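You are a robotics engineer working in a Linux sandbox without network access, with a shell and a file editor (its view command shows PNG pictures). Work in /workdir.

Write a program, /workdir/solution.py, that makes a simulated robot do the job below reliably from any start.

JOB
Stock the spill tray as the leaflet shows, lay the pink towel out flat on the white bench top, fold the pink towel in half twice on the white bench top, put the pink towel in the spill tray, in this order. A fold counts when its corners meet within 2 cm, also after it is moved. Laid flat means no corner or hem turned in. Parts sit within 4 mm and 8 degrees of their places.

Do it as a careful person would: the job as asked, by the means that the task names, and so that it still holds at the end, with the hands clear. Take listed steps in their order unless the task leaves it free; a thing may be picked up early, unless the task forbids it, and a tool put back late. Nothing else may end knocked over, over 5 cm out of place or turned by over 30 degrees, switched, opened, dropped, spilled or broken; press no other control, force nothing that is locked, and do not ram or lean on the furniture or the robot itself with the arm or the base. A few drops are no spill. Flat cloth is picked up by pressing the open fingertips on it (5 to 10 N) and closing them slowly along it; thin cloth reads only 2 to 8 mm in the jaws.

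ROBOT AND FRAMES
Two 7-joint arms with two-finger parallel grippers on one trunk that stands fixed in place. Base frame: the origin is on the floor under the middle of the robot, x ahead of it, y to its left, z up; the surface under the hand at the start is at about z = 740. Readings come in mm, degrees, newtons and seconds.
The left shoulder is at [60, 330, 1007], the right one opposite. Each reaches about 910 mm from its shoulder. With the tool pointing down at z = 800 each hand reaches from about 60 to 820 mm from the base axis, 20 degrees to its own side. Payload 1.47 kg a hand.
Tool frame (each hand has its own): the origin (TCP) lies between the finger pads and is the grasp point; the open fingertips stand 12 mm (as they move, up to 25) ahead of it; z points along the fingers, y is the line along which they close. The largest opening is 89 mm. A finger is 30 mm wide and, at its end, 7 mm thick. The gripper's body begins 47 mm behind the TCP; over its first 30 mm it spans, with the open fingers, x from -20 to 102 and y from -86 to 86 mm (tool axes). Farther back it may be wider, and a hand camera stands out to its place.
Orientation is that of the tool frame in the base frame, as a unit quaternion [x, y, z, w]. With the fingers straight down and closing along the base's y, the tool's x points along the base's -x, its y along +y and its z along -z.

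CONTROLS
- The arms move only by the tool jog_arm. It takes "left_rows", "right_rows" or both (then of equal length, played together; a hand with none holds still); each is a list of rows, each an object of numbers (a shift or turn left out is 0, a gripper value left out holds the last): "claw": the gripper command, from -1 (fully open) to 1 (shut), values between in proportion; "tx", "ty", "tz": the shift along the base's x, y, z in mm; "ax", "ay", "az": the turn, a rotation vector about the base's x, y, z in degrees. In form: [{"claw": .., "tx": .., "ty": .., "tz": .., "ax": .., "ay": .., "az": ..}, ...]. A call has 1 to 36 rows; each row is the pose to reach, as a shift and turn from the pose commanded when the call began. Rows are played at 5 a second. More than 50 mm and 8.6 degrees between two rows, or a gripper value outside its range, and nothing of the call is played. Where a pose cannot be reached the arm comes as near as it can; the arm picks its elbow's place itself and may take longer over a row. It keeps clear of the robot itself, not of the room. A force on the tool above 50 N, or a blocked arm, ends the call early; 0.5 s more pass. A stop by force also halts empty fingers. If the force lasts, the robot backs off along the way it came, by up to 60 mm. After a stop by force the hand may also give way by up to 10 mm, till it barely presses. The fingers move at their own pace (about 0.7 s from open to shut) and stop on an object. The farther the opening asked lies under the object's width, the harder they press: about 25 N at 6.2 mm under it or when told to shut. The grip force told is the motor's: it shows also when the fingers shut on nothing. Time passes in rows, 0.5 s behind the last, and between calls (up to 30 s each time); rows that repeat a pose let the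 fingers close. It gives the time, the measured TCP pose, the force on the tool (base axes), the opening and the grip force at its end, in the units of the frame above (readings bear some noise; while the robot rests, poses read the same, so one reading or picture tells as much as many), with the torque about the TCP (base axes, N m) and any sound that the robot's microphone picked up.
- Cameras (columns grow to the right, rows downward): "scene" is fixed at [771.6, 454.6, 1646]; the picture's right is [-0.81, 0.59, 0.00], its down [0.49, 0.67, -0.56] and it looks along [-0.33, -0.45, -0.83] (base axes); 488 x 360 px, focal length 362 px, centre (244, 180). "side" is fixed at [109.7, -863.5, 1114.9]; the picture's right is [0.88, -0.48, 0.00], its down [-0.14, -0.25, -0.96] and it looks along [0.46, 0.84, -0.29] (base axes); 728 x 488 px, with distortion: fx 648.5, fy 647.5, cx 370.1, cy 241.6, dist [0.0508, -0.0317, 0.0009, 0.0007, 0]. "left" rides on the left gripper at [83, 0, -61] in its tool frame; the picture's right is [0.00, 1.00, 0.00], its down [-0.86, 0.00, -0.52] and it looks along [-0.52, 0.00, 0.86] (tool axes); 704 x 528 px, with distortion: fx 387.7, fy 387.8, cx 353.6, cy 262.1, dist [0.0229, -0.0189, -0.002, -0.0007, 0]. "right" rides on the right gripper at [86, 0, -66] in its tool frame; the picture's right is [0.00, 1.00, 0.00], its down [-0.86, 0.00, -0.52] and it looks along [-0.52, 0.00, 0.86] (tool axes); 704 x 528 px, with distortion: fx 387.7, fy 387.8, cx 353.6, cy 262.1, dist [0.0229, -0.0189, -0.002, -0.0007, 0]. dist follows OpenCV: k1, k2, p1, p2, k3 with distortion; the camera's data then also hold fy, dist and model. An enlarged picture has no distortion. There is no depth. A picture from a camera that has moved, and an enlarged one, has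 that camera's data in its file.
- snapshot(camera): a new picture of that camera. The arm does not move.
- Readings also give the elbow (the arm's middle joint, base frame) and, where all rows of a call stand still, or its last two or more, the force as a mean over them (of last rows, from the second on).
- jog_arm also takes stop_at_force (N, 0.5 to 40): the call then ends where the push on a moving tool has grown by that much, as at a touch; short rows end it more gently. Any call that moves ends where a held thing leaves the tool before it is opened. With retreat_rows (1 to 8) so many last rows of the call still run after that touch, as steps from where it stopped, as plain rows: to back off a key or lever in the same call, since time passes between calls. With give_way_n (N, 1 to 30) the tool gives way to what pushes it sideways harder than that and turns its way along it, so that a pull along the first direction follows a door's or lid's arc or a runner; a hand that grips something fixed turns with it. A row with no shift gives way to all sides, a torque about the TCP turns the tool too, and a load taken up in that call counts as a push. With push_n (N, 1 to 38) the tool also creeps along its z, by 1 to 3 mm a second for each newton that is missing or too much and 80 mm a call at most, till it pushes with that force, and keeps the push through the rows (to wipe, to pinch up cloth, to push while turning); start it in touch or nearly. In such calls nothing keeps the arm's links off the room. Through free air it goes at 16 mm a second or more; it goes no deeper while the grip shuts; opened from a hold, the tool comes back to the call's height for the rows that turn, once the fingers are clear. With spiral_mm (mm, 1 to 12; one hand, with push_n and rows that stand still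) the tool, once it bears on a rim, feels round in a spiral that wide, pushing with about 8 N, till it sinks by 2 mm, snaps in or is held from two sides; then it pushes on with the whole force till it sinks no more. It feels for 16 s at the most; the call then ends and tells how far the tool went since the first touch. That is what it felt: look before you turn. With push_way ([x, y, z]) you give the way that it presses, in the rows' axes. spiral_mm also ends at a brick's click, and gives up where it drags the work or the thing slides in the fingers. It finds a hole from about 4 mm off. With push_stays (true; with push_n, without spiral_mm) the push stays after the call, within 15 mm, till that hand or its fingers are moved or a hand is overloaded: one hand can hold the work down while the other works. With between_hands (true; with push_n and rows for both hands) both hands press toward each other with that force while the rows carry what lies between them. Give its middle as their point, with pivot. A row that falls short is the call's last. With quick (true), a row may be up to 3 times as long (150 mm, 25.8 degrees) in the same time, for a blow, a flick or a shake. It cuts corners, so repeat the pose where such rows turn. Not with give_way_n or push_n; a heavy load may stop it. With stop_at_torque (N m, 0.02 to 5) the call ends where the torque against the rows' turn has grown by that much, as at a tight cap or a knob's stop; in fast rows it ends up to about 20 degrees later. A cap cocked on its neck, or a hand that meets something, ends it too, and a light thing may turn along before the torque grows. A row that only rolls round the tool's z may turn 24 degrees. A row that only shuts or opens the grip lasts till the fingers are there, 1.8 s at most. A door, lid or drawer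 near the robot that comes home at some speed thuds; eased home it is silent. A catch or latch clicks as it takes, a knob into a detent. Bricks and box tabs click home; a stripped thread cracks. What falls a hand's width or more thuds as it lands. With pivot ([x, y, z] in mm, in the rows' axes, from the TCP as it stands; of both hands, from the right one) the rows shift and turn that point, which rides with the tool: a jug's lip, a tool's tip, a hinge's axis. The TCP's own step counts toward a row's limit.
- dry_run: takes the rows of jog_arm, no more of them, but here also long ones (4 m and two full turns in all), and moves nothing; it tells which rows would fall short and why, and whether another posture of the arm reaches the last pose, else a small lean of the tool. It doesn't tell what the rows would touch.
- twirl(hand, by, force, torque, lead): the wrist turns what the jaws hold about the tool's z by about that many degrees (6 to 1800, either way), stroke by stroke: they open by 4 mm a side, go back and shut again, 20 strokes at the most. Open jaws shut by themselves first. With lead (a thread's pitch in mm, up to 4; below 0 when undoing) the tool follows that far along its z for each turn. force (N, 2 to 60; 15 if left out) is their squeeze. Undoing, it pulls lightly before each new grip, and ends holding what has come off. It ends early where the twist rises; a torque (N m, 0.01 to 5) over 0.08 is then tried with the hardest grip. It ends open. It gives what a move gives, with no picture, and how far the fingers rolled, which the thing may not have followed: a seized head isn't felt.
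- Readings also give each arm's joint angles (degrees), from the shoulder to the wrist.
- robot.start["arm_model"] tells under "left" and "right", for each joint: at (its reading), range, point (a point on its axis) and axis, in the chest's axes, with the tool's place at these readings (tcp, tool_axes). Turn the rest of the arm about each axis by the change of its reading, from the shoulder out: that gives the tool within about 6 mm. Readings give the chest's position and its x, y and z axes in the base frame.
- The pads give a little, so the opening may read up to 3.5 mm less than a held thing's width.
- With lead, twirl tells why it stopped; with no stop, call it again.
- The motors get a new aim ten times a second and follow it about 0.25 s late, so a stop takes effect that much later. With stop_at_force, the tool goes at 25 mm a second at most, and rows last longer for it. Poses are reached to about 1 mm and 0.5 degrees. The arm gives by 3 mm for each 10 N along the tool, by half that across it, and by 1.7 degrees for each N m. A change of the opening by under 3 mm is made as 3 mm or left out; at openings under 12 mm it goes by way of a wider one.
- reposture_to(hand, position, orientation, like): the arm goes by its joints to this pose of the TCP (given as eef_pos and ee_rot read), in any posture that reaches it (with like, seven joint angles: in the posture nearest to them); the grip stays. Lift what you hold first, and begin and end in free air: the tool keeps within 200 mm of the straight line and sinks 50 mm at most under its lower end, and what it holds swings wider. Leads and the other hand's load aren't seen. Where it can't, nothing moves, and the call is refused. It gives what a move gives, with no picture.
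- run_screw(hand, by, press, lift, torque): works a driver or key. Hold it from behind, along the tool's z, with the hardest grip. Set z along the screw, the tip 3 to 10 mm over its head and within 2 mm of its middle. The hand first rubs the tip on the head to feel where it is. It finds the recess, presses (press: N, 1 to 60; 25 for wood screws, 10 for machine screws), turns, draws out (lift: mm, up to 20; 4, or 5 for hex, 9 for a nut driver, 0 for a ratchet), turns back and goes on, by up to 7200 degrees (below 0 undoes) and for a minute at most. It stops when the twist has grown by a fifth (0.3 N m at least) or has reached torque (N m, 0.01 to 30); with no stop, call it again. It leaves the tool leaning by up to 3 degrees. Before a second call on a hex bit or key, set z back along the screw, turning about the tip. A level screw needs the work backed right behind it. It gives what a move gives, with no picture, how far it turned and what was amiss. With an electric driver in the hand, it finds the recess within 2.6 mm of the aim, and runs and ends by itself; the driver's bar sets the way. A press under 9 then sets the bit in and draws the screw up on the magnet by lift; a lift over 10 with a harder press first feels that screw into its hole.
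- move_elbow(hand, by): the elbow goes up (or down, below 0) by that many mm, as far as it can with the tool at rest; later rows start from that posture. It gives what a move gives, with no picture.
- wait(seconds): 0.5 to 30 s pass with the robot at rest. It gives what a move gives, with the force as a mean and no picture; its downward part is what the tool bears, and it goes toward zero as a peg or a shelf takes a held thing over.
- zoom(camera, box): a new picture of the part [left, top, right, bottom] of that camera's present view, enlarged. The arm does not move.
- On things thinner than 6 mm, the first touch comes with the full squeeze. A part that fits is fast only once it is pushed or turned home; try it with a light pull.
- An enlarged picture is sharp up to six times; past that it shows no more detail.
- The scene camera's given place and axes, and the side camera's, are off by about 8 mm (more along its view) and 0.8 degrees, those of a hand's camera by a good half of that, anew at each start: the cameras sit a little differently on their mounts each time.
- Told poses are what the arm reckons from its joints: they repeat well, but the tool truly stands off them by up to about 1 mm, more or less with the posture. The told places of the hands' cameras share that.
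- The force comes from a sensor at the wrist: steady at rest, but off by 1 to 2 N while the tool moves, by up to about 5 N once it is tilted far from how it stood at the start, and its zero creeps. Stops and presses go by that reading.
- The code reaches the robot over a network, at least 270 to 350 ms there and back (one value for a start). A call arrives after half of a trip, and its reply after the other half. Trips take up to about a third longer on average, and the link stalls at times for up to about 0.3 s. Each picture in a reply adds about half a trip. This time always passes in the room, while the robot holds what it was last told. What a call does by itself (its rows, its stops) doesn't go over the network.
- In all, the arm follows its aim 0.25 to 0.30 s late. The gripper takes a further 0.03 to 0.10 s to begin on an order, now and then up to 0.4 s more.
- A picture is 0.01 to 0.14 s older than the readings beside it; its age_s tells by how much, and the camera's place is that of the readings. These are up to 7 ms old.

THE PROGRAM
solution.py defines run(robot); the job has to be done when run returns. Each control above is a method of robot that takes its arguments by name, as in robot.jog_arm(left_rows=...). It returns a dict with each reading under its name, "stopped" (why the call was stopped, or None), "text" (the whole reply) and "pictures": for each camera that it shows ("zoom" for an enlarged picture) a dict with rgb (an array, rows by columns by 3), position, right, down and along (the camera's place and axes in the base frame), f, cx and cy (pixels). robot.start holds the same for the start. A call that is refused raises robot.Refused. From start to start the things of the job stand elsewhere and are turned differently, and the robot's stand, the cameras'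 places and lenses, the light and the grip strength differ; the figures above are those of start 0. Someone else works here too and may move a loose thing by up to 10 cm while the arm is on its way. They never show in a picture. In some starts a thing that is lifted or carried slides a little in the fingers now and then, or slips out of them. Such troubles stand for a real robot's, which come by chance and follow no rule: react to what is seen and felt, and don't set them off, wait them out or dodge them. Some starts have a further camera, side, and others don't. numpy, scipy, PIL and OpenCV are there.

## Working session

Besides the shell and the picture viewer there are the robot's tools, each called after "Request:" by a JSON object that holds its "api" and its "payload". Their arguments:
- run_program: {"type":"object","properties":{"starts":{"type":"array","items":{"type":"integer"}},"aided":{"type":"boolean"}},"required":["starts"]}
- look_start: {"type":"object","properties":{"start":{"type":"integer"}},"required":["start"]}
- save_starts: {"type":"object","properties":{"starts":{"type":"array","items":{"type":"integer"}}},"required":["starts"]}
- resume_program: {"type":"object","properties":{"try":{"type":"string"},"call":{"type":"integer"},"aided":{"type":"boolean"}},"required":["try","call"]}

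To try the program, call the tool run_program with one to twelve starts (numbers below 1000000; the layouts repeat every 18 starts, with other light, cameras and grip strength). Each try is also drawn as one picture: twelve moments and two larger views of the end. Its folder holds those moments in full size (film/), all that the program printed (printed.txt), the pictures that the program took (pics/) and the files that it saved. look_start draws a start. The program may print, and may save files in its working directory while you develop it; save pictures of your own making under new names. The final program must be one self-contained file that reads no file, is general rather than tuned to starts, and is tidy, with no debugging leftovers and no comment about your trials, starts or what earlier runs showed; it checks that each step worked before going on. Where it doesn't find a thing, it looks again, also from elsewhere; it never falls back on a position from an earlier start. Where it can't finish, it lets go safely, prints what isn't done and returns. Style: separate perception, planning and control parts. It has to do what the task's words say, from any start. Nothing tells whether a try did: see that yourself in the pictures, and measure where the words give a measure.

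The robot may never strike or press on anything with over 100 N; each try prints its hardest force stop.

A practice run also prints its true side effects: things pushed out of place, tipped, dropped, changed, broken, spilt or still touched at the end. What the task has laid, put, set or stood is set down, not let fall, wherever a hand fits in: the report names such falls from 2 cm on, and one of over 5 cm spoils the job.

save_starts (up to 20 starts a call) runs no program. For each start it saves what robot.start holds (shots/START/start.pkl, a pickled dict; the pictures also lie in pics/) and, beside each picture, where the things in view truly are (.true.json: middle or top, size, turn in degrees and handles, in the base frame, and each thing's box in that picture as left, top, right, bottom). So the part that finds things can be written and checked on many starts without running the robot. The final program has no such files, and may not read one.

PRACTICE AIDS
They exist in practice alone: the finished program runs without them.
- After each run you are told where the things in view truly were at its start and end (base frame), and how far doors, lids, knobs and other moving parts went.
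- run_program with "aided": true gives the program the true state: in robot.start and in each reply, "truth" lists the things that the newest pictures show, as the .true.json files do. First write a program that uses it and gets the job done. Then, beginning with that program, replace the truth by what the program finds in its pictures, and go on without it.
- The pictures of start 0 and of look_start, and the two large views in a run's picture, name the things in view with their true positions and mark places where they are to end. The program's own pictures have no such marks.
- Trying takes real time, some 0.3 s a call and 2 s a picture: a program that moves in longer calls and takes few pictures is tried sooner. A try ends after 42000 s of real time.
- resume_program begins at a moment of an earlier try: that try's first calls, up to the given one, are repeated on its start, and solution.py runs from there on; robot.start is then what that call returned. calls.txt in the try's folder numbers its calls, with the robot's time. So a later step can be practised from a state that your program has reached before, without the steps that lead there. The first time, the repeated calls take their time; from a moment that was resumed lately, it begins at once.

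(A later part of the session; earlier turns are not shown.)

View /workdir/view/a.png

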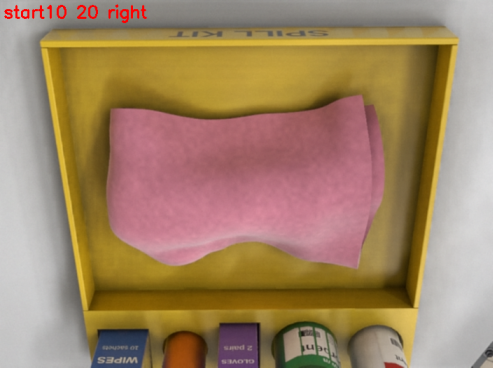

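```bash
cd /workdir && wc -l src/*.py dev/*.py dev/*.sh | tail -80 && cat src/z_run.py
```

```text
    13 dev/crop.py
    13 dev/dec.py
    19 dev/ds.py
     4 dev/ed.py
    14 dev/f1.py
    18 dev/feas.py
    25 dev/fp.py
    14 dev/fp2.py
    12 dev/fp3.py
    27 dev/ft.py
    10 dev/held.py
     5 dev/kinds.py
     5 dev/l.py
    16 dev/lay.py
     9 dev/m2.py
     8 dev/m3.py
    42 dev/mc.py
    11 dev/mkset.py
    18 dev/montage.py
    21 dev/obs.py
    12 dev/obsv.py
    17 dev/peers.py
     8 dev/rcrop.py
    12 dev/show.py
    22 dev/sq.py
    13 dev/t1.py
    20 dev/t10.py
    27 dev/t11.py
    15 dev/t12.py
    11 dev/t13.py
     8 dev/t14.py
    25 dev/t15.py
    11 dev/t16.py
     9 dev/t17.py
    11 dev/t18.py
    16 dev/t19.py
    26 dev/t2.py
    37 dev/t3.py
    17 dev/t4.py
    26 dev/t5.py
    14 dev/t6.py
    13 dev/t7.py
    15 dev/t8.py
    10 dev/t9.py
     6 dev/tc.py
    13 dev/tt.py
    33 dev/why.py
    25 dev/x_all.py
    79 dev/x_carry.py
    99 dev/x_carry_old.py
    31 dev/x_e1.py
    30 dev/x_e2.py
    20 dev/x_e3.py
    32 dev/x_e4.py
    21 dev/x_e5.py
    19 dev/x_e6.py
    39 dev/x_gather.py
    41 dev/x_loop.py
    17 dev/x_res.py
    10 dev/x_rs.py
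    60 dev/x_spy.py
    10 dev/x_stock.py
   107 dev/x_towel.py
    65 dev/x_tw.py
     7 dev/x_var.py
     8 dev/zooms.py
     9 dev/zs.py
     3 dev/build.sh
     2 dev/last.sh
     2 dev/lasts.sh
     3 dev/lg.sh
    23 dev/res.sh
     5 dev/t1.sh
     5 dev/t2.sh
     3 dev/t3.sh
     3 dev/tl.sh
     5 dev/v1.sh
     6 dev/v12.sh
     2 dev/var.sh
  4198 total


# ======================================================================================
# The job as a whole
# ======================================================================================

def clear_hands(worker):
    """Set down whatever the hands still hold, let go of it, and take them out of the way."""
    rig = worker.rig
    for hand in HANDS:
        if rig.is_gripping(hand):
            rig.move(hand, rig.pose(hand).at_z(LAY_Z), stop_at_force=3, speed=25)
        rig.grip({hand: min(rig.opening(hand) + 30, FULL_OPENING)})
    for hand in HANDS:
        worker.park(hand)


def run(robot):
    worker = Worker(robot)
    stocker, folder = Stocker(worker), Folder(worker)
    try:
        worker.survey()
        for item in KIT:
            stocker.stock(item)
        folder.finish()
        print("Done: the tray is stocked, and the folded towel lies in it.")
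    except (Trouble, robot.Refused) as trouble:
        undone = [f"put the {item.name} in its pocket" for item in KIT if item not in worker.world.stocked]
        print(f"Stopped: {trouble}. Not done: {'; '.join(undone + folder.steps_left())}.")
    clear_hands(worker)
```

```bash
cd /workdir && cat src/r_towel.py
```

```text
# ======================================================================================
# The job: the towel
# ======================================================================================

EMPTY_READING = 2.0
FIRM_READING = 4.2
THICKEST_READING = 32.0
TAUT_FORCE = 0.7
DIAGONAL_SPAN = 385.0
SURE = -4.0
MOST_GOES = 30


class Mishap(Exception):
    """The towel was not as expected, or was missed or lost."""


class TowelHands:
    """Looking at the towel, and taking, moving and letting go of it."""

    def __init__(self, worker):
        self.worker, self.rig, self.world = worker, worker.rig, worker.world
        self.pinched_at = {}
        self.misses = 0

    def observe(self, folds=0):
        """The whole towel, seen from above."""
        for attempt in range(8):
            if self.world.towel is None:
                self.search()
            box = cv2.boxPoints(cv2.minAreaRect(self.world.towel.astype(np.float32)))
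            level = (self.world.levels_at(box.mean(0)) + [BENCH_Z])[0]
            middle = at_height(box.mean(0), level)
            hand = "left" if middle[1] > -110 else "right"
            easy = middle_yaw(hand, middle)
            yaw = easy + wrap(bearing(min(box[1] - box[0], box[2] - box[1], key=norm)) - easy, 180)
            pose = viewing(hand, middle, 430 + 25 * (attempt // 2), yaw + 30 * (attempt // 3), slant=24)
            cloth = spot_cloth(self.worker.look_from_above(hand, pose), 2 ** folds * TOWEL_LAYER, level)
            self.world.towel = cloth and hull_of(cloth.outline)
            if cloth and cloth.is_whole and (norm(cloth.middle - middle[:2]) < 70 or attempt > 1):
                return cloth
        raise Trouble("the towel could not be seen as a whole")

    def search(self):
        for hand in HANDS:
            cloths = [cloth for cloth in map(spot_cloth, self.worker.sweep(hand)) if cloth and cloth.cover > 0.12]
            if cloths:
                self.world.towel = hull_of(max(cloths, key=lambda cloth: cloth.cover).outline)
                return
        raise Trouble("the towel was not found")

    def holding(self):
        return [hand for hand in HANDS if EMPTY_READING < self.rig.opening(hand) < THICKEST_READING]

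    def approach(self, poses):
        """Bring these hands over their poses, open; the other one stays out of the way."""
        for hand in HANDS:
            if hand not in poses:
                self.worker.park(hand)
        for hand, pose in poses.items():
            self.worker.swing_over(hand, pose.shifted(-6 * (len(poses) - 1) * pose.lean), elbow_out=True)
        if self.rig.follow({hand: [hovering(pose)] for hand, pose in poses.items()},
                           openings=dict.fromkeys(poses, FULL_OPENING)):
            raise Mishap

    def check_place(self, cloth, poses, layers):
        """How far from where it was seen each hand finds the towel, from just over its pose."""
        self.approach(poses)
        shifts = {}
        for hand, pose in poses.items():
            near = spot_cloth(self.rig.look(hand), layers * TOWEL_LAYER)
            shifts[hand] = near and near.shift_from(cloth, pose.pos[:2])
            if shifts[hand] is None:
                raise Mishap
        return shifts

    def take(self, cloth, poses, pinch):
        """Pinch the towel, if it still lies as it was seen."""
        shifts = self.check_place(cloth, poses, pinch.layers)
        self.pinch({hand: pose.shifted(shifts[hand]) for hand, pose in poses.items()}, pinch)

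    def take_end(self, cloth, spines):
        """Pinch the strip's end, if it still lies as it was seen. Returns the spots as they were found."""
        def poses():
            return {hand: spine.pose(*TAKE_END) for hand, spine in spines.items()}

        spines = in_step(spines, self.check_place(cloth, poses(), END_PINCH.layers))
        self.pinch(poses(), END_PINCH)
        return spines

    def pinch(self, poses, pinch):
        """Press the open fingertips on the cloth and close them slowly along it."""
        openings = [pinch.opening] * 10 + list(np.arange(pinch.opening - 4, 11.9, -4)) + [0.0] * 4
        self.rig.follow({hand: [pose.shifted(-(20 + 2 * pinch.layers) * pose.axes[:, 2])] for hand, pose in poses.items()},
                        speed=150, openings=dict.fromkeys(poses, pinch.opening))
        overloaded = self.rig.press(poses, openings, pinch.push)
        self.rig.grip(dict.fromkeys(poses, FULL_OPENING if overloaded else 0.0))
        if not all(pinch.least < self.rig.opening(hand) < THICKEST_READING for hand in poses):
            self.misses += 1
            self.release(poses, FULL_OPENING if overloaded else pinch.opening)
            raise Mishap
        self.pinched_at, self.misses = poses, 0

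    def follow_edge(self, cloth, spines, expected, layers):
        """How far the towel's edge has been drawn along at each hand's spot of it, since it was seen."""
        shifts = {}
        for hand, spine in spines.items():
            edge = cloth.edge_near(spine.pos[:2], spine.way)
            now = spot_cloth(self.rig.look(hand), layers * TOWEL_LAYER)
            if now:
                rough = now.edge_near(edge + expected, spine.way) - edge
                fine = now.shift_from(replace(cloth, outline=cloth.outline + rough), edge + rough + 35 * spine.way, 30)
                if fine is not None:
                    shifts[hand] = rough + fine
        if not shifts:
            raise Mishap
        return shifts

    def lower_edge(self, expected):
        """The towel's edge that lies about there on the bench, and how many of its corners the hands see bare."""
        tips = {}
        for hand in HANDS:
            cloth = spot_cloth(self.rig.look(hand))
            for tip in cloth.tips() if cloth else ():
                if tip.doubt < 1.0 and norm(tip.xy - expected.spot(hand)[:2]) < 80:
                    tips[hand] = tip
        if not tips:
            raise Mishap
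        return long_side(tips), len(tips)

    def let_go(self, spines, steps):
        """Open the fingers that have laid the towel down by these steps."""
        steps = letting_go(steps)
        self.rig.play({hand: [leaning_out(hand, pose) for pose in spine.poses(steps)] for hand, spine in spines.items()},
                      [step[3] for step in steps], repeat=2)
        self.leave(spines)

    def carry(self, paths, speed=120.0):
        if self.rig.follow(paths, speed) or not set(paths) <= set(self.holding()):
            raise Mishap

    def release(self, hands, opening):
        """Open the fingers slowly, and lift them off the towel."""
        self.rig.open_slowly(hands, opening)
        self.leave(hands)

    def smooth_down(self, hands, opening=62.0, push=2.5, drifts=None):
        """Let go with the fingertips lightly on the cloth, so that they smooth out the pleat of the pinch."""
        loose = max(self.rig.opening(hand) for hand in hands) + 9
        self.rig.press(hands, [0.0] * 3 + list(np.linspace(loose, opening, 11)), push, drifts)
        self.leave(hands)

    def leave(self, hands):
        poses = {hand: self.rig.pose(hand) for hand in hands}
        self.rig.follow({hand: [drawn_in(hand, pose.shifted(shift)) for shift in (40 * UP, at_height(-2 * pose.lean, 110))]
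                         for hand, pose in poses.items()}, speed=100)

    def stretch(self, room, hold, span):
        """Draw the hands apart till the hanging towel is taut between them. Returns their distance."""
        def pull():
            return (self.rig.force("right")[1] - self.rig.force("left")[1]) / 2

        slack = pull()
        while pull() - slack < TAUT_FORCE and span < 440:
            span += 9.0
            self.carry(hold.paths([hanging(room, span)] * 3))
        return span - max(pull() - slack - 1.0, 0.0) / 0.35

    def hang_up(self, room, cloth, hold, pinch):
        """Hang the towel taut between the hands. Returns their distance."""
        self.take(cloth, hold.pinches, pinch)
        lines = hold.lifting(room)
        self.carry(hold.paths(lines), 150)
        self.pinched_at = {}
        return self.stretch(room, hold, lines[-1].span)

    def put_back(self, hands):
        """Take what these hands still hold back to where they pinched it."""
        self.rig.follow({hand: [self.pinched_at[hand].shifted(z * UP) for z in (40, 4)] for hand in hands}, 120)
        self.smooth_down(hands)

    def trail(self, room, hand):
        """Hang the towel from one hand and draw it out on the bench; the other hand lets go."""
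        self.rig.grip({OTHER[hand]: FULL_OPENING})
        self.worker.park(OTHER[hand])
        lift, wipe, draw = trailing(room, hand, self.rig.pose(hand))
        self.world.towel = hull_of([pose.pos[:2] + aside for pose in draw for aside in ([-60, 0], [60, 0])])
        for path, least in ((lift, EMPTY_READING), (wipe, FIRM_READING), (draw, EMPTY_READING)):
            if self.rig.opening(hand) > least:
                self.rig.move(hand, *path, speed=130)
        self.release([hand], TIP_PINCH.opening)


class Folder:
    """Takes the towel through its steps, going back to spreading it whenever its shape is not as it should be."""

    def __init__(self, worker):
        self.worker, self.rig, self.world = worker, worker.rig, worker.world
        self.hands = TowelHands(worker)
        self.folds = None
        self.fold_faces = None
        self.notes = []
        self.poor_passes = 0

    def finish(self):
        for _ in range(MOST_GOES):
            cloth = self.hands.observe(self.folds or 0)
            if self.folds:
                self.notes = [(corner, SURE) for corner in self.loose_corners(cloth)]
            if self.folds is None or not cloth.has_folds(self.folds):
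                self.folds = 0 if cloth.has_folds(0) else None
            if self.folds == 2:
                self.world.tray = self.worker.find_tray()
                if outside_by(self.world.well, cloth.outline).max() < 6:
                    return
            room = Room(self.world)
            try:
                step = {0: self.fold_once, 1: self.fold_again, 2: self.put_in_tray}.get(self.folds)
                if step is None or not step(room, cloth):
                    self.spread(room, cloth)
            except (Mishap, self.rig.robot.Refused):
                self.recover(room)
        raise Trouble("the towel would not lie as it should")

    def loose_corners(self, cloth):
        """Where the folded towel's own corners lie on each other."""
        return cloth.side_facing(-self.fold_faces)[self.folds - 1:2]

    def steps_left(self):
        steps = ["lay the towel out flat", "fold it in half", "fold it in half again", "put it in the tray"]
        return steps[0 if self.folds is None else self.folds + 1:]

    def recover(self, room):
        """Let go of the towel: where it was taken, if it has not come far from there, or else drawn out."""
        holding = self.hands.holding()
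        for hand in set(HANDS) - set(holding):
            self.rig.grip({hand: FULL_OPENING})
            self.worker.park(hand)
        if holding and all(hand in self.hands.pinched_at and self.rig.pose(hand).pos[2] < 920 for hand in holding):
            self.hands.put_back(holding)
        elif holding:
            self.trail(room, holding[0])

    def spread(self, room, cloth):
        """Make one move toward a flat towel. Trailed by a corner, it shows the opposite one; hung by those two,
        it lies as two triangles; and hung by one side, it can be laid flat."""
        pinch = (TOP_PINCH if cloth.is_doubled else TIP_PINCH).after(self.hands.misses)
        hold = choose_hold(room, cloth, self.notes, pinch) if self.poor_passes < 4 and cloth.cover > 0.29 else None
        if hold is None:
            self.shake_out(room, cloth, pinch)
        else:
            self.poor_passes += 1.0 if cloth.cover < 0.85 else 0.5
            self.draw_out(room, cloth, hold, pinch)

    def draw_out(self, room, cloth, hold, pinch):
        """Hang the towel taut between two tips and draw it out on the bench."""
        self.notes = self.notes + [(pose.pos[:2], 1.0) for pose in hold.pinches.values()]
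        span = self.hands.hang_up(room, cloth, hold, pinch)
        diagonal = span > DIAGONAL_SPAN
        if diagonal:
            hold = replace(hold, side=-1.0)
        plan = laying(room, hold, span)
        if plan is None:
            raise Mishap
        there, drawing = plan
        self.hands.carry(hold.paths(there), 100)
        self.world.towel = hull_of([line.spot(hand)[:2] for line in (drawing[0], drawing[-1]) for hand in HANDS])
        self.hands.carry(hold.paths(drawing))
        self.notes = [(self.rig.pose(hand).pos[:2], SURE if diagonal else 1.2) for hand in HANDS]
        self.rig.follow({hand: [self.rig.pose(hand).at_z(LAY_Z - 3)] for hand in HANDS}, speed=60)
        self.hands.smooth_down(HANDS, drifts={hand: 0.4 * hold.outward(hand) for hand in HANDS})

    def shake_out(self, room, cloth, pinch):
        """Hang the towel from one spot of its top layer and trail it along the bench."""
        choice = choose_spot(room, cloth, self.notes, pinch)
        if choice is None:
            raise Trouble("no hand can get at the towel")
        hand, pose = choice
        self.notes = self.notes + [(pose.pos[:2], 3.0)]
        self.hands.approach({hand: pose})
        self.hands.pinch({hand: pose}, pinch)
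        self.trail(room, hand)

    def trail(self, room, hand):
        self.hands.trail(room, hand)
        self.notes, self.poor_passes = [], 0

    def fold_once(self, room, cloth):
        """Take one long side of the flat towel onto the other. False if it does not lie where that can be done."""
        pinch = HALVING_PINCH.after(self.hands.misses)
        hold = hold_for_halving(room, cloth, pinch)
        if hold is None or cloth.outline[:, 0].min() < self.world.front_x + 10:
            return False
        span = self.hands.hang_up(room, cloth, hold, pinch)
        lines = laying_half(room, span)
        y = lines[0].middle[1]
        self.world.towel = rectangle((TOWEL_SHORT / 2, TOWEL_LONG), (LOWER_EDGE_X + TOWEL_SHORT / 4, y))
        self.hands.carry(hold.paths(lines), 100)
        edge, _ = self.hands.lower_edge(Line(np.array([LOWER_EDGE_X, y, BENCH_Z]), 90.0, TOWEL_LONG))
        self.hands.carry(hold.paths(bringing_back(edge, span)[:1]), 70)
        edge, corners = self.hands.lower_edge(edge)
        if corners < 2:
            raise Mishap
        self.hands.carry(hold.paths(bringing_back(edge, span)[1:]), 70)
        self.hands.smooth_down(HANDS, drifts={hand: SMOOTHING * hold.outward(hand) for hand in HANDS})
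        self.folds, self.fold_faces, self.notes = 1, heading(0.0), []
        return True

    def fold_again(self, room, cloth):
        """Take one end of the strip onto the other. False if it does not lie where that can be done."""
        plan = next(foldings(room, cloth), None)
        if plan is None:
            return False
        starts, goals, drawn = plan
        starts = self.hands.take_end(cloth, starts)
        self.hands.carry({hand: [starts[hand].pose(*RAISE_END)] + goals[hand].shifted(drawn).poses(DRAW_BACK)
                          for hand in HANDS}, 70)
        goals = in_step(goals, self.hands.follow_edge(cloth, goals, drawn, END_PINCH.layers))
        self.hands.carry(stepping(goals, TURN_OVER), 70)
        self.hands.let_go(goals, TURN_OVER)
        self.worker.park("left")
        self.folds, self.fold_faces, self.notes = 2, -goals["left"].way, []
        self.world.towel = hull_of(np.vstack([rectangle((90, 90), goal.pos[:2] - 60 * goal.way) for goal in goals.values()]))
        return True

    def put_in_tray(self, room, cloth):
        """Lift the folded towel and set it down in the tray's well. False if it does not lie for that."""
        plan = into_tray(room, cloth, self.fold_faces)
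        if plan is None:
            return False
        start, down, faces = plan
        self.hands.take(cloth, {"right": start}, PLEAT_PINCH)
        self.rig.move("right", hovering(start), speed=50)
        self.hands.pinched_at = {}
        self.hands.carry({"right": swinging(start, down[0]) + down[:1]}, 100)
        self.world.towel = self.world.well
        self.hands.carry({"right": down[1:]}, 40)
        self.hands.smooth_down(["right"], PLEAT_PINCH.opening, 8.0)
        self.fold_faces = faces
        return True
```

```bash
cd /workdir && cat src/i_cloth_plan.py
```

```text
# ======================================================================================
# Planning: room for handling the towel
# ======================================================================================

HANG_Z = 1160.0
LAY_Z = 772.0
SHUT = 10.0
ARMS_APART, WRISTS_APART = 85.0, 180.0


@dataclass(frozen=True)
class Pinch:
    """How cloth is taken: from which opening, with what push, on how many layers, the least it then reads,
    and how far inside a tip."""
    opening: float
    push: float
    layers: int
    least: float
    inset: float = 0.0

    @property
    def z(self):
        return BENCH_Z + fingertip_lead(0) + 0.55 * self.layers * TOWEL_LAYER

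    def after(self, misses):
        """The wider and firmer pinch that is tried after so many misses."""
        return replace(self, opening=self.opening + 8 * (misses % 4), push=min(self.push + 1.5 * (misses % 4), 10.0))


def is_steady(hand, pose):
    """Near the shoulder, fingers that lean away from it bring two pairs of joints in line, and the arm may swing."""
    outward = (pose.pos - SHOULDER[hand])[:2]
    return norm(outward) > 520 or pose.lean @ unit(outward) < 3


def pinch_poses(hand, xy, way, pinch, lean=0.0):
    """The poses at xy that close across this way and lean along it, the one that winds the wrist less first."""
    middle = middle_yaw(hand, xy)
    yaws = sorted((wound(hand, xy, bearing(way) + turn) for turn in (0, 180)), key=lambda yaw: abs(yaw - middle))
    poses = [Pose(at_height(xy, pinch.z), yaw, lean * way) for yaw in yaws]
    return [pose for pose in poses if can_take(hand, pose) and is_steady(hand, pose)]


def hovering(pose):
    """Where a hand checks the towel's place before it comes down to this pose."""
    return pose.shifted(at_height(-1.5 * pose.lean, LOOK_BACK))


def leaning_out(hand, pose):
    """The pose, its fingers leant so that the wrist is neither out of reach nor right over the shoulder."""
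    outward, distance = unit((pose.pos - SHOULDER[hand])[:2]), norm((pose.pos - SHOULDER[hand])[:2])
    pose = replace(pose, lean=pose.lean - max(210.0 - distance, 0.0) / 4.3 * outward)
    leant = (replace(pose, lean=pose.lean + angle * outward) for angle in np.arange(0.0, 31.0, 3.0))
    return next((option for option in leant if in_reach(hand, option.shifted(10 * outward))), pose)


class Room:
    """The space that the towel and the hands have on the bench."""

    def __init__(self, world):
        self.world = world
        self.obstacles = Obstacles(world.solids(towel=False))

    def is_bare(self, xy):
        """Whether this is a spot of the bench top itself."""
        return xy[0] > self.world.front_x + 8 and self.world.levels_at(xy) != [] and outside_by(
            rectangle(TRAY_SIZE), self.world.tray.to_local(xy))[0] > 0

    def fits(self, paths, opening, gap=8.0):
        """Whether the hands can go these ways in step, clear of the things on the bench and of each other."""
        if not all(can_take(hand, pose) for hand, path in paths.items() for pose in path):
            return False
        points = hand_points(opening)
        for poses in zip(*paths.values()):
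            if self.obstacles.gap([pose.to_base(points) for pose in poses]) < gap:
                return False
            grippers = [pose.to_base(points[points[:, 2] > -90]) for pose in poses]
            wrists = [pose.to_base([0, 0, -WRIST_BEHIND_TCP])[:2] for pose in poses]
            arms = [np.linspace(SHOULDER[hand][:2], wrist, 20) for hand, wrist in zip(paths, wrists)]
            if len(poses) == 2 and (least_distance(*grippers) < 14 or norm(wrists[0] - wrists[1]) < WRISTS_APART
                                    or least_distance(*arms) < ARMS_APART):
                return False
        return True

    def fits_pinch(self, poses, pinch):
        return (self.fits({hand: [pose] for hand, pose in poses.items()}, pinch.opening)
                and self.fits({hand: [hovering(pose)] for hand, pose in poses.items()}, FULL_OPENING))

    @property
    def hanging_spot(self):
        """Where the right hand holds the towel up: well over the bench, and left of the tray."""
        return np.array([min(self.world.front_x + 190, 470.0),
                         max(tray_solid(self.world.tray)[:, 1].max() + 60, -30.0)])


def least_distance(first, second):
    return cKDTree(first).query(second)[0].min()


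# ======================================================================================
# Planning: spreading the towel
# ======================================================================================

# The first takes all that lies at a tip; the second takes only the top layer of a folded towel.
TIP_PINCH = Pinch(44.0, 7.0, 1, 2.2, 18.0)
TOP_PINCH = Pinch(36.0, 6.0, 2, 2.2, 50.0)
TAUT_SHORTFALL = 48.0
FOLDING_X, FOLDING_Y, FARTHEST_X = 632.0, 215.0, 675.0
LEAST_PROMISE = 0.33


@dataclass(frozen=True)
class Line:
    """Two hands side by side: their middle, the bearing from the right one to the left one, and their distance."""
    middle: np.ndarray
    way: float
    span: float

    def spot(self, hand):
        return self.middle + at_height(SIDE[hand] * self.span / 2 * heading(self.way), 0.0)

    def splay(self, hand):
        """How a hand leans to keep the wrists apart."""
        return -SIDE[hand] * max(WRISTS_APART + 25 - self.span, 0.0) / 8.4 * heading(self.way)

    def toward(self, other, share):
        return Line(*(a + share * (b - a) for a, b in
                      ((self.middle, other.middle), (self.way, other.way), (self.span, other.span))))


@dataclass(frozen=True)
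class Hold:
    """The towel held by two tips. side is 1 where its body lies to the left of the line, else -1; the yaws,
    counted from the line's bearing, point each hand along its corner's diagonal."""
    pinches: dict
    line: Line
    side: float
    yaws: dict

    def paths(self, lines):
        return {hand: [leaning_out(hand, Pose(line.spot(hand), line.way + self.yaws[hand], line.splay(hand)))
                       for line in lines] for hand in HANDS}

    def outward(self, hand):
        """The way that a hand's corner points when the towel is laid down."""
        return unit([self.side, SIDE[hand]])

    def lifting(self, room):
        """The lines from the pinches up to where the towel hangs free."""
        span = float(np.clip(self.line.span - 14, 150.0, 316.0))
        low = Line(self.line.middle + 70 * UP, self.line.way, span)
        high = Line(low.middle + 170 * UP, low.way, max(span, 190.0))
        return [low] + [high.toward(hanging(room, high.span), share) for share in np.linspace(0, 1, 7)]


def hanging(room, span):
    return Line(at_height(room.hanging_spot + [0, span / 2], HANG_Z), 90.0, span)


def body_side(cloth, left, right):
    """1 if the towel lies to the left of the line from the right spot to the left one, else -1."""
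    return 1.0 if (cloth.middle - right) @ across(left - right) > 0 else -1.0


def holds_on(room, cloth, tips, pinch):
    """The ways in which the hands can take these tips, one each, and hang the towel up."""
    spots = {hand: tip.xy + pinch.inset * tip.inward for hand, tip in tips.items()}
    between = spots["left"] - spots["right"]
    line = Line(at_height((spots["left"] + spots["right"]) / 2, pinch.z), 90 + wrap(bearing(between) - 90),
                norm(between))
    side = body_side(cloth, spots["left"], spots["right"])
    diagonals = {"right": 45 * side, "left": 180 - 45 * side}
    for lean in (0.0, 10.0, 18.0):
        for poses in itertools.product(*(pinch_poses(hand, spots[hand], tips[hand].inward, pinch, lean)
                                         for hand in HANDS)):
            pinches = dict(zip(HANDS, poses))
            hold = Hold(pinches, line, side, {
                hand: pose.yaw - line.way + wrap(line.way + diagonals[hand] - bearing(tips[hand].inward))
                for hand, pose in pinches.items()})
            if room.fits_pinch(pinches, pinch) and room.fits(hold.paths(hold.lifting(room)), SHUT):
                yield hold


def ranked_tips(cloth, notes):
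    """The towel's tips, likeliest corner first. Each note is a spot and the doubt that it adds to a tip there."""
    tips = [replace(tip, doubt=max(tip.doubt + sum(more for spot, more in notes if norm(tip.xy - spot) < 50), -3.5))
            for tip in cloth.tips()]
    return sorted(tips, key=lambda tip: tip.doubt)


def pair_chances(cloth, first, second):
    """How likely two tips are the ends of a long side, of a short side and of a diagonal.
    How far apart they are tells the more, the more open the towel lies."""
    distance = norm(first.xy - second.xy)
    lengths, spreads = np.array([368.0, 273.0, 452.0]), np.array([9.0, 7.0, 16.0])
    straight = np.interp(cloth.cover, [0.3, 0.6, 0.9], [0.1, 0.6, 0.9])
    densities = (straight * np.exp(-0.5 * ((distance - lengths) / spreads) ** 2) / (2.5 * spreads)
                 + (1 - straight) * 2 * distance / lengths ** 2 * (distance < lengths + spreads))
    corners = 1 / ((1 + np.exp(first.doubt)) * (1 + np.exp(second.doubt)))
    weights = corners * densities / 3
    return weights / (weights.sum() + (1 - corners) * np.interp(distance, [380, 420], [1 / 380, 1 / 3000]))


def overhang(cloth, first, second):
    """How much of the towel lies on the lesser side of the line through two tips."""
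    offsets = (cloth.outline - first.xy) @ across(unit(second.xy - first.xy))
    return min(offsets.max(), -offsets.min())


def choose_hold(room, cloth, notes, pinch):
    """The two-handed hold that promises most, or None. A side promises less if other cloth may lie across it,
    or if it cannot be laid down with a wipe over the bench's edge."""
    tips = [tip for tip in ranked_tips(cloth, notes) if room.is_bare(tip.xy + pinch.inset * tip.inward)]
    options = []
    for left, right in itertools.permutations(tips, 2):
        between = left.xy - right.xy
        if norm(between) > 95 and unit(between)[1] > -0.5:
            sides = np.array([1.0, 0.85] if body_side(cloth, left.xy, right.xy) > 0 else [0.9, 0.5])
            sides *= [1.0, 0.5 if cloth.cover > 0.985 else 1.0]
            sides *= np.interp(overhang(cloth, left, right), [30, 70], [1.0, 0.6])
            options.append((pair_chances(cloth, left, right) @ [*sides, 0.5], {"left": left, "right": right}))
    for promise, pair in sorted(options, key=lambda option: -option[0]):
        for hold in holds_on(room, cloth, pair, pinch) if promise > LEAST_PROMISE else ():
            if room.fits(hold.paths([hanging(room, 420.0)]), SHUT) and all(laying(room, hold, span) for span in (230, 340, 450)):
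                return hold
    return None


def laying(room, hold, span):
    """The lines that take the hanging towel to the bench, and those that draw it out there; or None.

    Drawn away from the robot, it is first let down before the bench's edge, which wipes its lower corners out.
    """
    length = TOWEL_SHORT if span > (TOWEL_LONG + TOWEL_SHORT) / 2 - TAUT_SHORTFALL else TOWEL_LONG
    front, y = room.world.front_x, hanging(room, span).middle[1]
    y = max(y, FOLDING_Y) if length == TOWEL_SHORT else y
    for shorter, aside in itertools.product((0, 30, 60, 90, 130), (0, 40, 80)):
        if hold.side > 0:
            end = np.clip(front + length + 28, FOLDING_X, FARTHEST_X) - shorter
            there = [(front - 40, length + 50), (front - 40, length - 75)]
            drawing = [(front + 50, length - 75), (0.45 * front + 0.55 * end, 0.46 * length), (end - 80, 45)]
        else:
            end = max(front + (70 if length == TOWEL_SHORT else 20), 325.0)
            start = min(end + length + 40, FARTHEST_X) - shorter
            there = [(start, length + 30), (start, length + 5)]
            drawing = [(start - 45, length - 25), ((start + end) / 2, 0.53 * length), (end + 80, 55)]
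        drawing += [(end - 25 * hold.side, 12), (end, 0), (end - 6 * hold.side, 0)]
        there, drawing = ([Line(np.array([x, y + aside, min(LAY_Z + z, HANG_Z)]), 90.0, span) for x, z in steps]
                          for steps in (there, drawing))
        if room.fits(hold.paths(there + drawing), TIP_PINCH.opening):
            return there, drawing
    return None


def choose_spot(room, cloth, notes, pinch):
    """A hand and its pose for taking the towel at one spot, at a tip or else anywhere; or None."""
    spots = [(tip.xy + pinch.inset * tip.inward, tip.inward) for tip in ranked_tips(cloth, notes)]
    spots += [(cloth.middle + share * (xy - cloth.middle), unit(cloth.middle - xy))
              for share in (0.7, 0.4, 0.1) for xy in cloth.outline[::25]]
    for (xy, way), hand in itertools.product(spots, HANDS):
        on_rack = TRAY_TOP - BENCH_Z if room.world.levels_at(xy)[-1:] == [TRAY_TOP] else 0.0
        for pose in pinch_poses(hand, xy, way, pinch):
            if xy[0] > room.world.front_x + 12 and room.fits_pinch({hand: pose.shifted(on_rack * UP)}, pinch):
                return hand, pose.shifted(on_rack * UP)
    return None


def trailing(room, hand, pose):
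    """One hand's ways to lift the towel clear by one spot, to wipe its tail over the bench's edge,
    and to draw it out to the left."""
    (x, y), before = room.hanging_spot, room.world.front_x - 30
    lift = [pose.pos + 100 * UP, pose.at_z(HANG_Z).pos, (x, y, HANG_Z + 70)]
    wipe = [(before, y, HANG_Z + 70), (before, y, HANG_Z - 20), (x - 70, y, HANG_Z - 20)]
    draw = [(x, y + 70, HANG_Z - 45), (x + 10, y + 230, 985), (x, y + 420, 790), (x, y + 435, LAY_Z)]
    return [[drawn_in(hand, leaning_out(hand, Pose(np.array(stop), pose.yaw))) for stop in way] for way in (lift, wipe, draw)]


# ======================================================================================
# Planning: folding the towel and putting it in the tray
# ======================================================================================

@dataclass(frozen=True)
class Spine:
    """A spot of a fold or an edge, on the surface; the way that it faces; and the yaw and the sideways lean of a
    hand that holds it there.

    A step gives the place of the lower fingertip, ahead of that spot and above the surface, then the fingers' lean
    toward the towel, and their opening.
    """
    pos: np.ndarray
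    way: np.ndarray
    yaw: float
    splay: np.ndarray = field(default_factory=lambda: np.zeros(2))

    def pose(self, ahead, up, lean, opening):
        axes = turn3(at_height(lean * across(self.way), 0.0)) @ Pose(self.pos, self.yaw, self.splay).axes
        fingertip = self.pos + at_height(ahead * self.way, up)
        to_middle = opening / 2 * axes[:, 1] * np.sign(axes[:2, 1] @ -self.way)
        return Pose.from_axes(fingertip + to_middle - fingertip_lead(opening) * axes[:, 2], axes, self.yaw)

    def poses(self, steps):
        return [self.pose(*step) for step in steps]

    def shifted(self, shift):
        return replace(self, pos=self.pos + at_height(shift, 0.0))


def stepping(spines, steps):
    return {hand: spine.poses(steps) for hand, spine in spines.items()}


def letting_go(steps):
    """The steps that follow these: the upper finger stays as a backstop, so the cloth can only fall outward."""
    ahead, up, lean, _ = steps[-1]
    return tuple((ahead + wider, up + higher, lean, SHUT + wider)
                 for wider, higher in ((8, 0), (16, 0), (24, 3), (31, 8), (36, 16)))


def peering(room, point, outward, elevation):
    """A hand and its pose for looking at a corner from outside and above, or None."""
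    for distance, steeper, hand in itertools.product((250, 310), (0, 10, 20), HANDS[::1 if point[1] > -60 else -1]):
        level, up = distance * heading(elevation + steeper)
        eye, easy = point + at_height(level * outward, up), middle_yaw(hand, point)
        pose = Pose(eye, easy + np.clip(wrap(bearing(-outward) - easy), -138, 138))
        pose = replace(pose, pos=eye - pose.axes @ CAMERA_IN_TOOL)
        if room.fits({hand: [pose]}, FULL_OPENING, gap=20.0):
            return hand, pose
    return None


# The first fold: the towel, hung by a long side, is laid out half way, and that side is brought back over it.
# The steps give the hands' distance behind the edge that lies on the bench, and their height.
LOWER_EDGE_X, LONG_SPAN = 395.0, 300.0
HALVING_PINCH = Pinch(52.0, 7.0, 1, 2.2, 50.0)
LAY_HALF = ((160, 78), (150, 88))
BRING_BACK = ((146, 90), (125, 96), (96, 84), (70, 60), (50, 36), (36, 18), (29, 3))
SMOOTHING = (0.0, 0.4)
# The upper layer will lie inside the second fold, where it gains in length and falls back from the loose side.
INNER_LEAD, INNER_TURN = 8.0, -0.8


def laying_half(room, span):
    """The lines that wipe the hanging towel's lower half over the bench's edge and draw it out."""
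    front, y = room.world.front_x, max(hanging(room, span).middle[1], FOLDING_Y)
    steps = [(front - 40, TOWEL_SHORT + 50), (front - 40, TOWEL_SHORT - 75), (front + 50, TOWEL_SHORT - 75)]
    steps += [(LOWER_EDGE_X + behind, z) for behind, z in LAY_HALF]
    return [Line(np.array([x, y, LAY_Z + z]), 90.0, span) for x, z in steps]


def hold_for_halving(room, cloth, pinch):
    """A hold on a long side of the flat towel that has the cameras facing outward, or None."""
    tips = [min(cloth.tips(), key=lambda tip: norm(tip.xy - corner)) for corner in cloth.corners()]
    for left, right in sorted((tips[:2], tips[2:]), key=lambda pair: pair[1].xy[1] - pair[0].xy[1]):
        for hold in holds_on(room, cloth, {"left": left, "right": right}, pinch):
            paths = hold.paths(laying_half(room, LONG_SPAN))
            if all(heading(paths[hand][0].yaw) @ hold.outward(hand) > 0 for hand in HANDS) and room.fits(paths, SHUT):
                return hold
    return None


def long_side(tips):
    """The long side that faces the robot, from one or both of its corners."""
    hand, tip = next(iter(tips.items()))
    way = bearing(tips["left"].xy - tips["right"].xy) if len(tips) == 2 else bearing(tip.inward) + 90 + 45 * SIDE[hand]
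    middle = np.mean([tip.xy - SIDE[hand] * TOWEL_LONG / 2 * heading(way) for hand, tip in tips.items()], 0)
    return Line(at_height(middle, BENCH_Z), way, TOWEL_LONG)


def bringing_back(edge, span):
    """The lines that take the held side onto the one that lies on the bench."""
    middle = edge.middle[:2] + INNER_LEAD * heading(edge.way)
    return [Line(at_height(middle + behind * heading(edge.way - 90), LAY_Z + z), edge.way + INNER_TURN, span)
            for behind, z in BRING_BACK]


# The second fold: both hands take the strip's right end, draw the strip back till they both reach its left end,
# and turn the one over onto the other. They take it so far from its loose side, and lean apart to give the wrists room.
LANES, SPLAY = {"left": 114.0, "right": 30.0}, 12.0
END_PINCH = Pinch(56.0, 8.0, 2, 3.5)
TAKE_END, RAISE_END = (5, 5, 12, END_PINCH.opening), (-16, 40, 8, SHUT)
DRAW_BACK = ((-203, 110, -10, SHUT), (-238, 150, -10, SHUT), (-133, 168, 0, SHUT))
TURN_OVER = ((-100, 135, 4, SHUT), (-64, 100, 10, SHUT), (-40, 55, 10, SHUT), (-27, 27, 12, SHUT), (-20, 14, 12, SHUT))
# So much cloth is gathered in the jaws, and unfolds as it is let go.
GATHERED = {"left": 38.0, "right": 35.0}


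def foldings(room, cloth):
    """Ways to fold the strip: each hand's spot at the end that is taken and at the other, and how far that is drawn."""
    first, last = sorted(cloth.side_facing(heading(180))[:2], key=lambda corner: corner[1])
    way = unit(last - first)
    starts, goals = {}, {}
    for hand, lane in LANES.items():
        start, goal = (cloth.edge_near(corner - lane * across(way), end * way) for corner, end in ((first, -1), (last, 1)))
        inward = SIDE[hand] * across(way)
        starts[hand] = Spine(at_height(start, BENCH_Z), -way, wound(hand, start, bearing(inward)), SPLAY * inward)
        goals[hand] = replace(starts[hand], pos=at_height(goal - GATHERED[hand] * way, BENCH_Z + 2 * TOWEL_LAYER), way=way)
    for meeting in (288, 258, 228, 198) if way[1] > 0.95 else ():
        drawn = way * min(meeting - last[1], 0)
        if all(room.fits({hand: starts[hand].poses((TAKE_END, RAISE_END)) + goals[hand].shifted(drawn).poses(
                DRAW_BACK + TURN_OVER + letting_go(TURN_OVER))}, END_PINCH.opening) for hand in HANDS):
            yield starts, goals, drawn


def in_step(spines, shifts):
    """The hands' spots, each shifted; across their way both are shifted alike, so as not to stretch the edge."""
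    mean = np.mean(list(shifts.values()), 0)
    return {hand: spine.shifted(mean + (shifts.get(hand, mean) - mean) @ spine.way * spine.way)
            for hand, spine in spines.items()}


# The right hand pleats all four layers along their middle, so that the folded towel hangs level like a roof.
PLEAT_PINCH = Pinch(86.0, 14.0, 4, 15.0)
CARRY_Z = 990.0
# As it comes down it is moved away from its loose corners, which sweeps them outward. The steps go toward its
# second fold, toward its first fold, and up.
SET_DOWN = ((-14, -34, 90), (-14, -34, 56), (8, 14, 22), (3, 4, 8))


def swinging(start, goal):
    """The right hand's way across, high enough for the hanging towel to clear what stands in the tray."""
    return [drawn_in("right", start.toward(goal, share).at_z(CARRY_Z)) for share in np.linspace(0, 1, 9)]


def into_tray(room, cloth, facing):
    """The right hand's pose on the folded towel, its way down into the well, and the way that the second fold
    then faces; or None."""
    tray, corners = room.world.tray, cloth.side_facing(facing)
    way, middle = unit(corners[0] + corners[1] - corners[2] - corners[3]), corners.mean(0)
    well = at_height(tray.to_base(WELL_CENTRE), PLEAT_PINCH.z + TRAY_FLOOR - BENCH_Z)
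    options = []
    for turn, end in itertools.product((0, 180), repeat=2):
        start = Pose(at_height(middle, PLEAT_PINCH.z), wound("right", middle, bearing(way) + turn))
        onward = heading(tray.yaw + end)
        goal = Pose(well, wound("right", well, bearing(onward) + turn))
        down = [goal.shifted(at_height(ahead * onward + aside * across(onward), up)) for ahead, aside, up in SET_DOWN]
        if room.fits_pinch({"right": start}, PLEAT_PINCH) and room.fits({"right": down}, PLEAT_PINCH.opening, gap=3.0):
            options.append((abs(goal.yaw - start.yaw) + end, start, down, onward))
    return min(options, key=lambda option: option[0])[1:] if options else None
```

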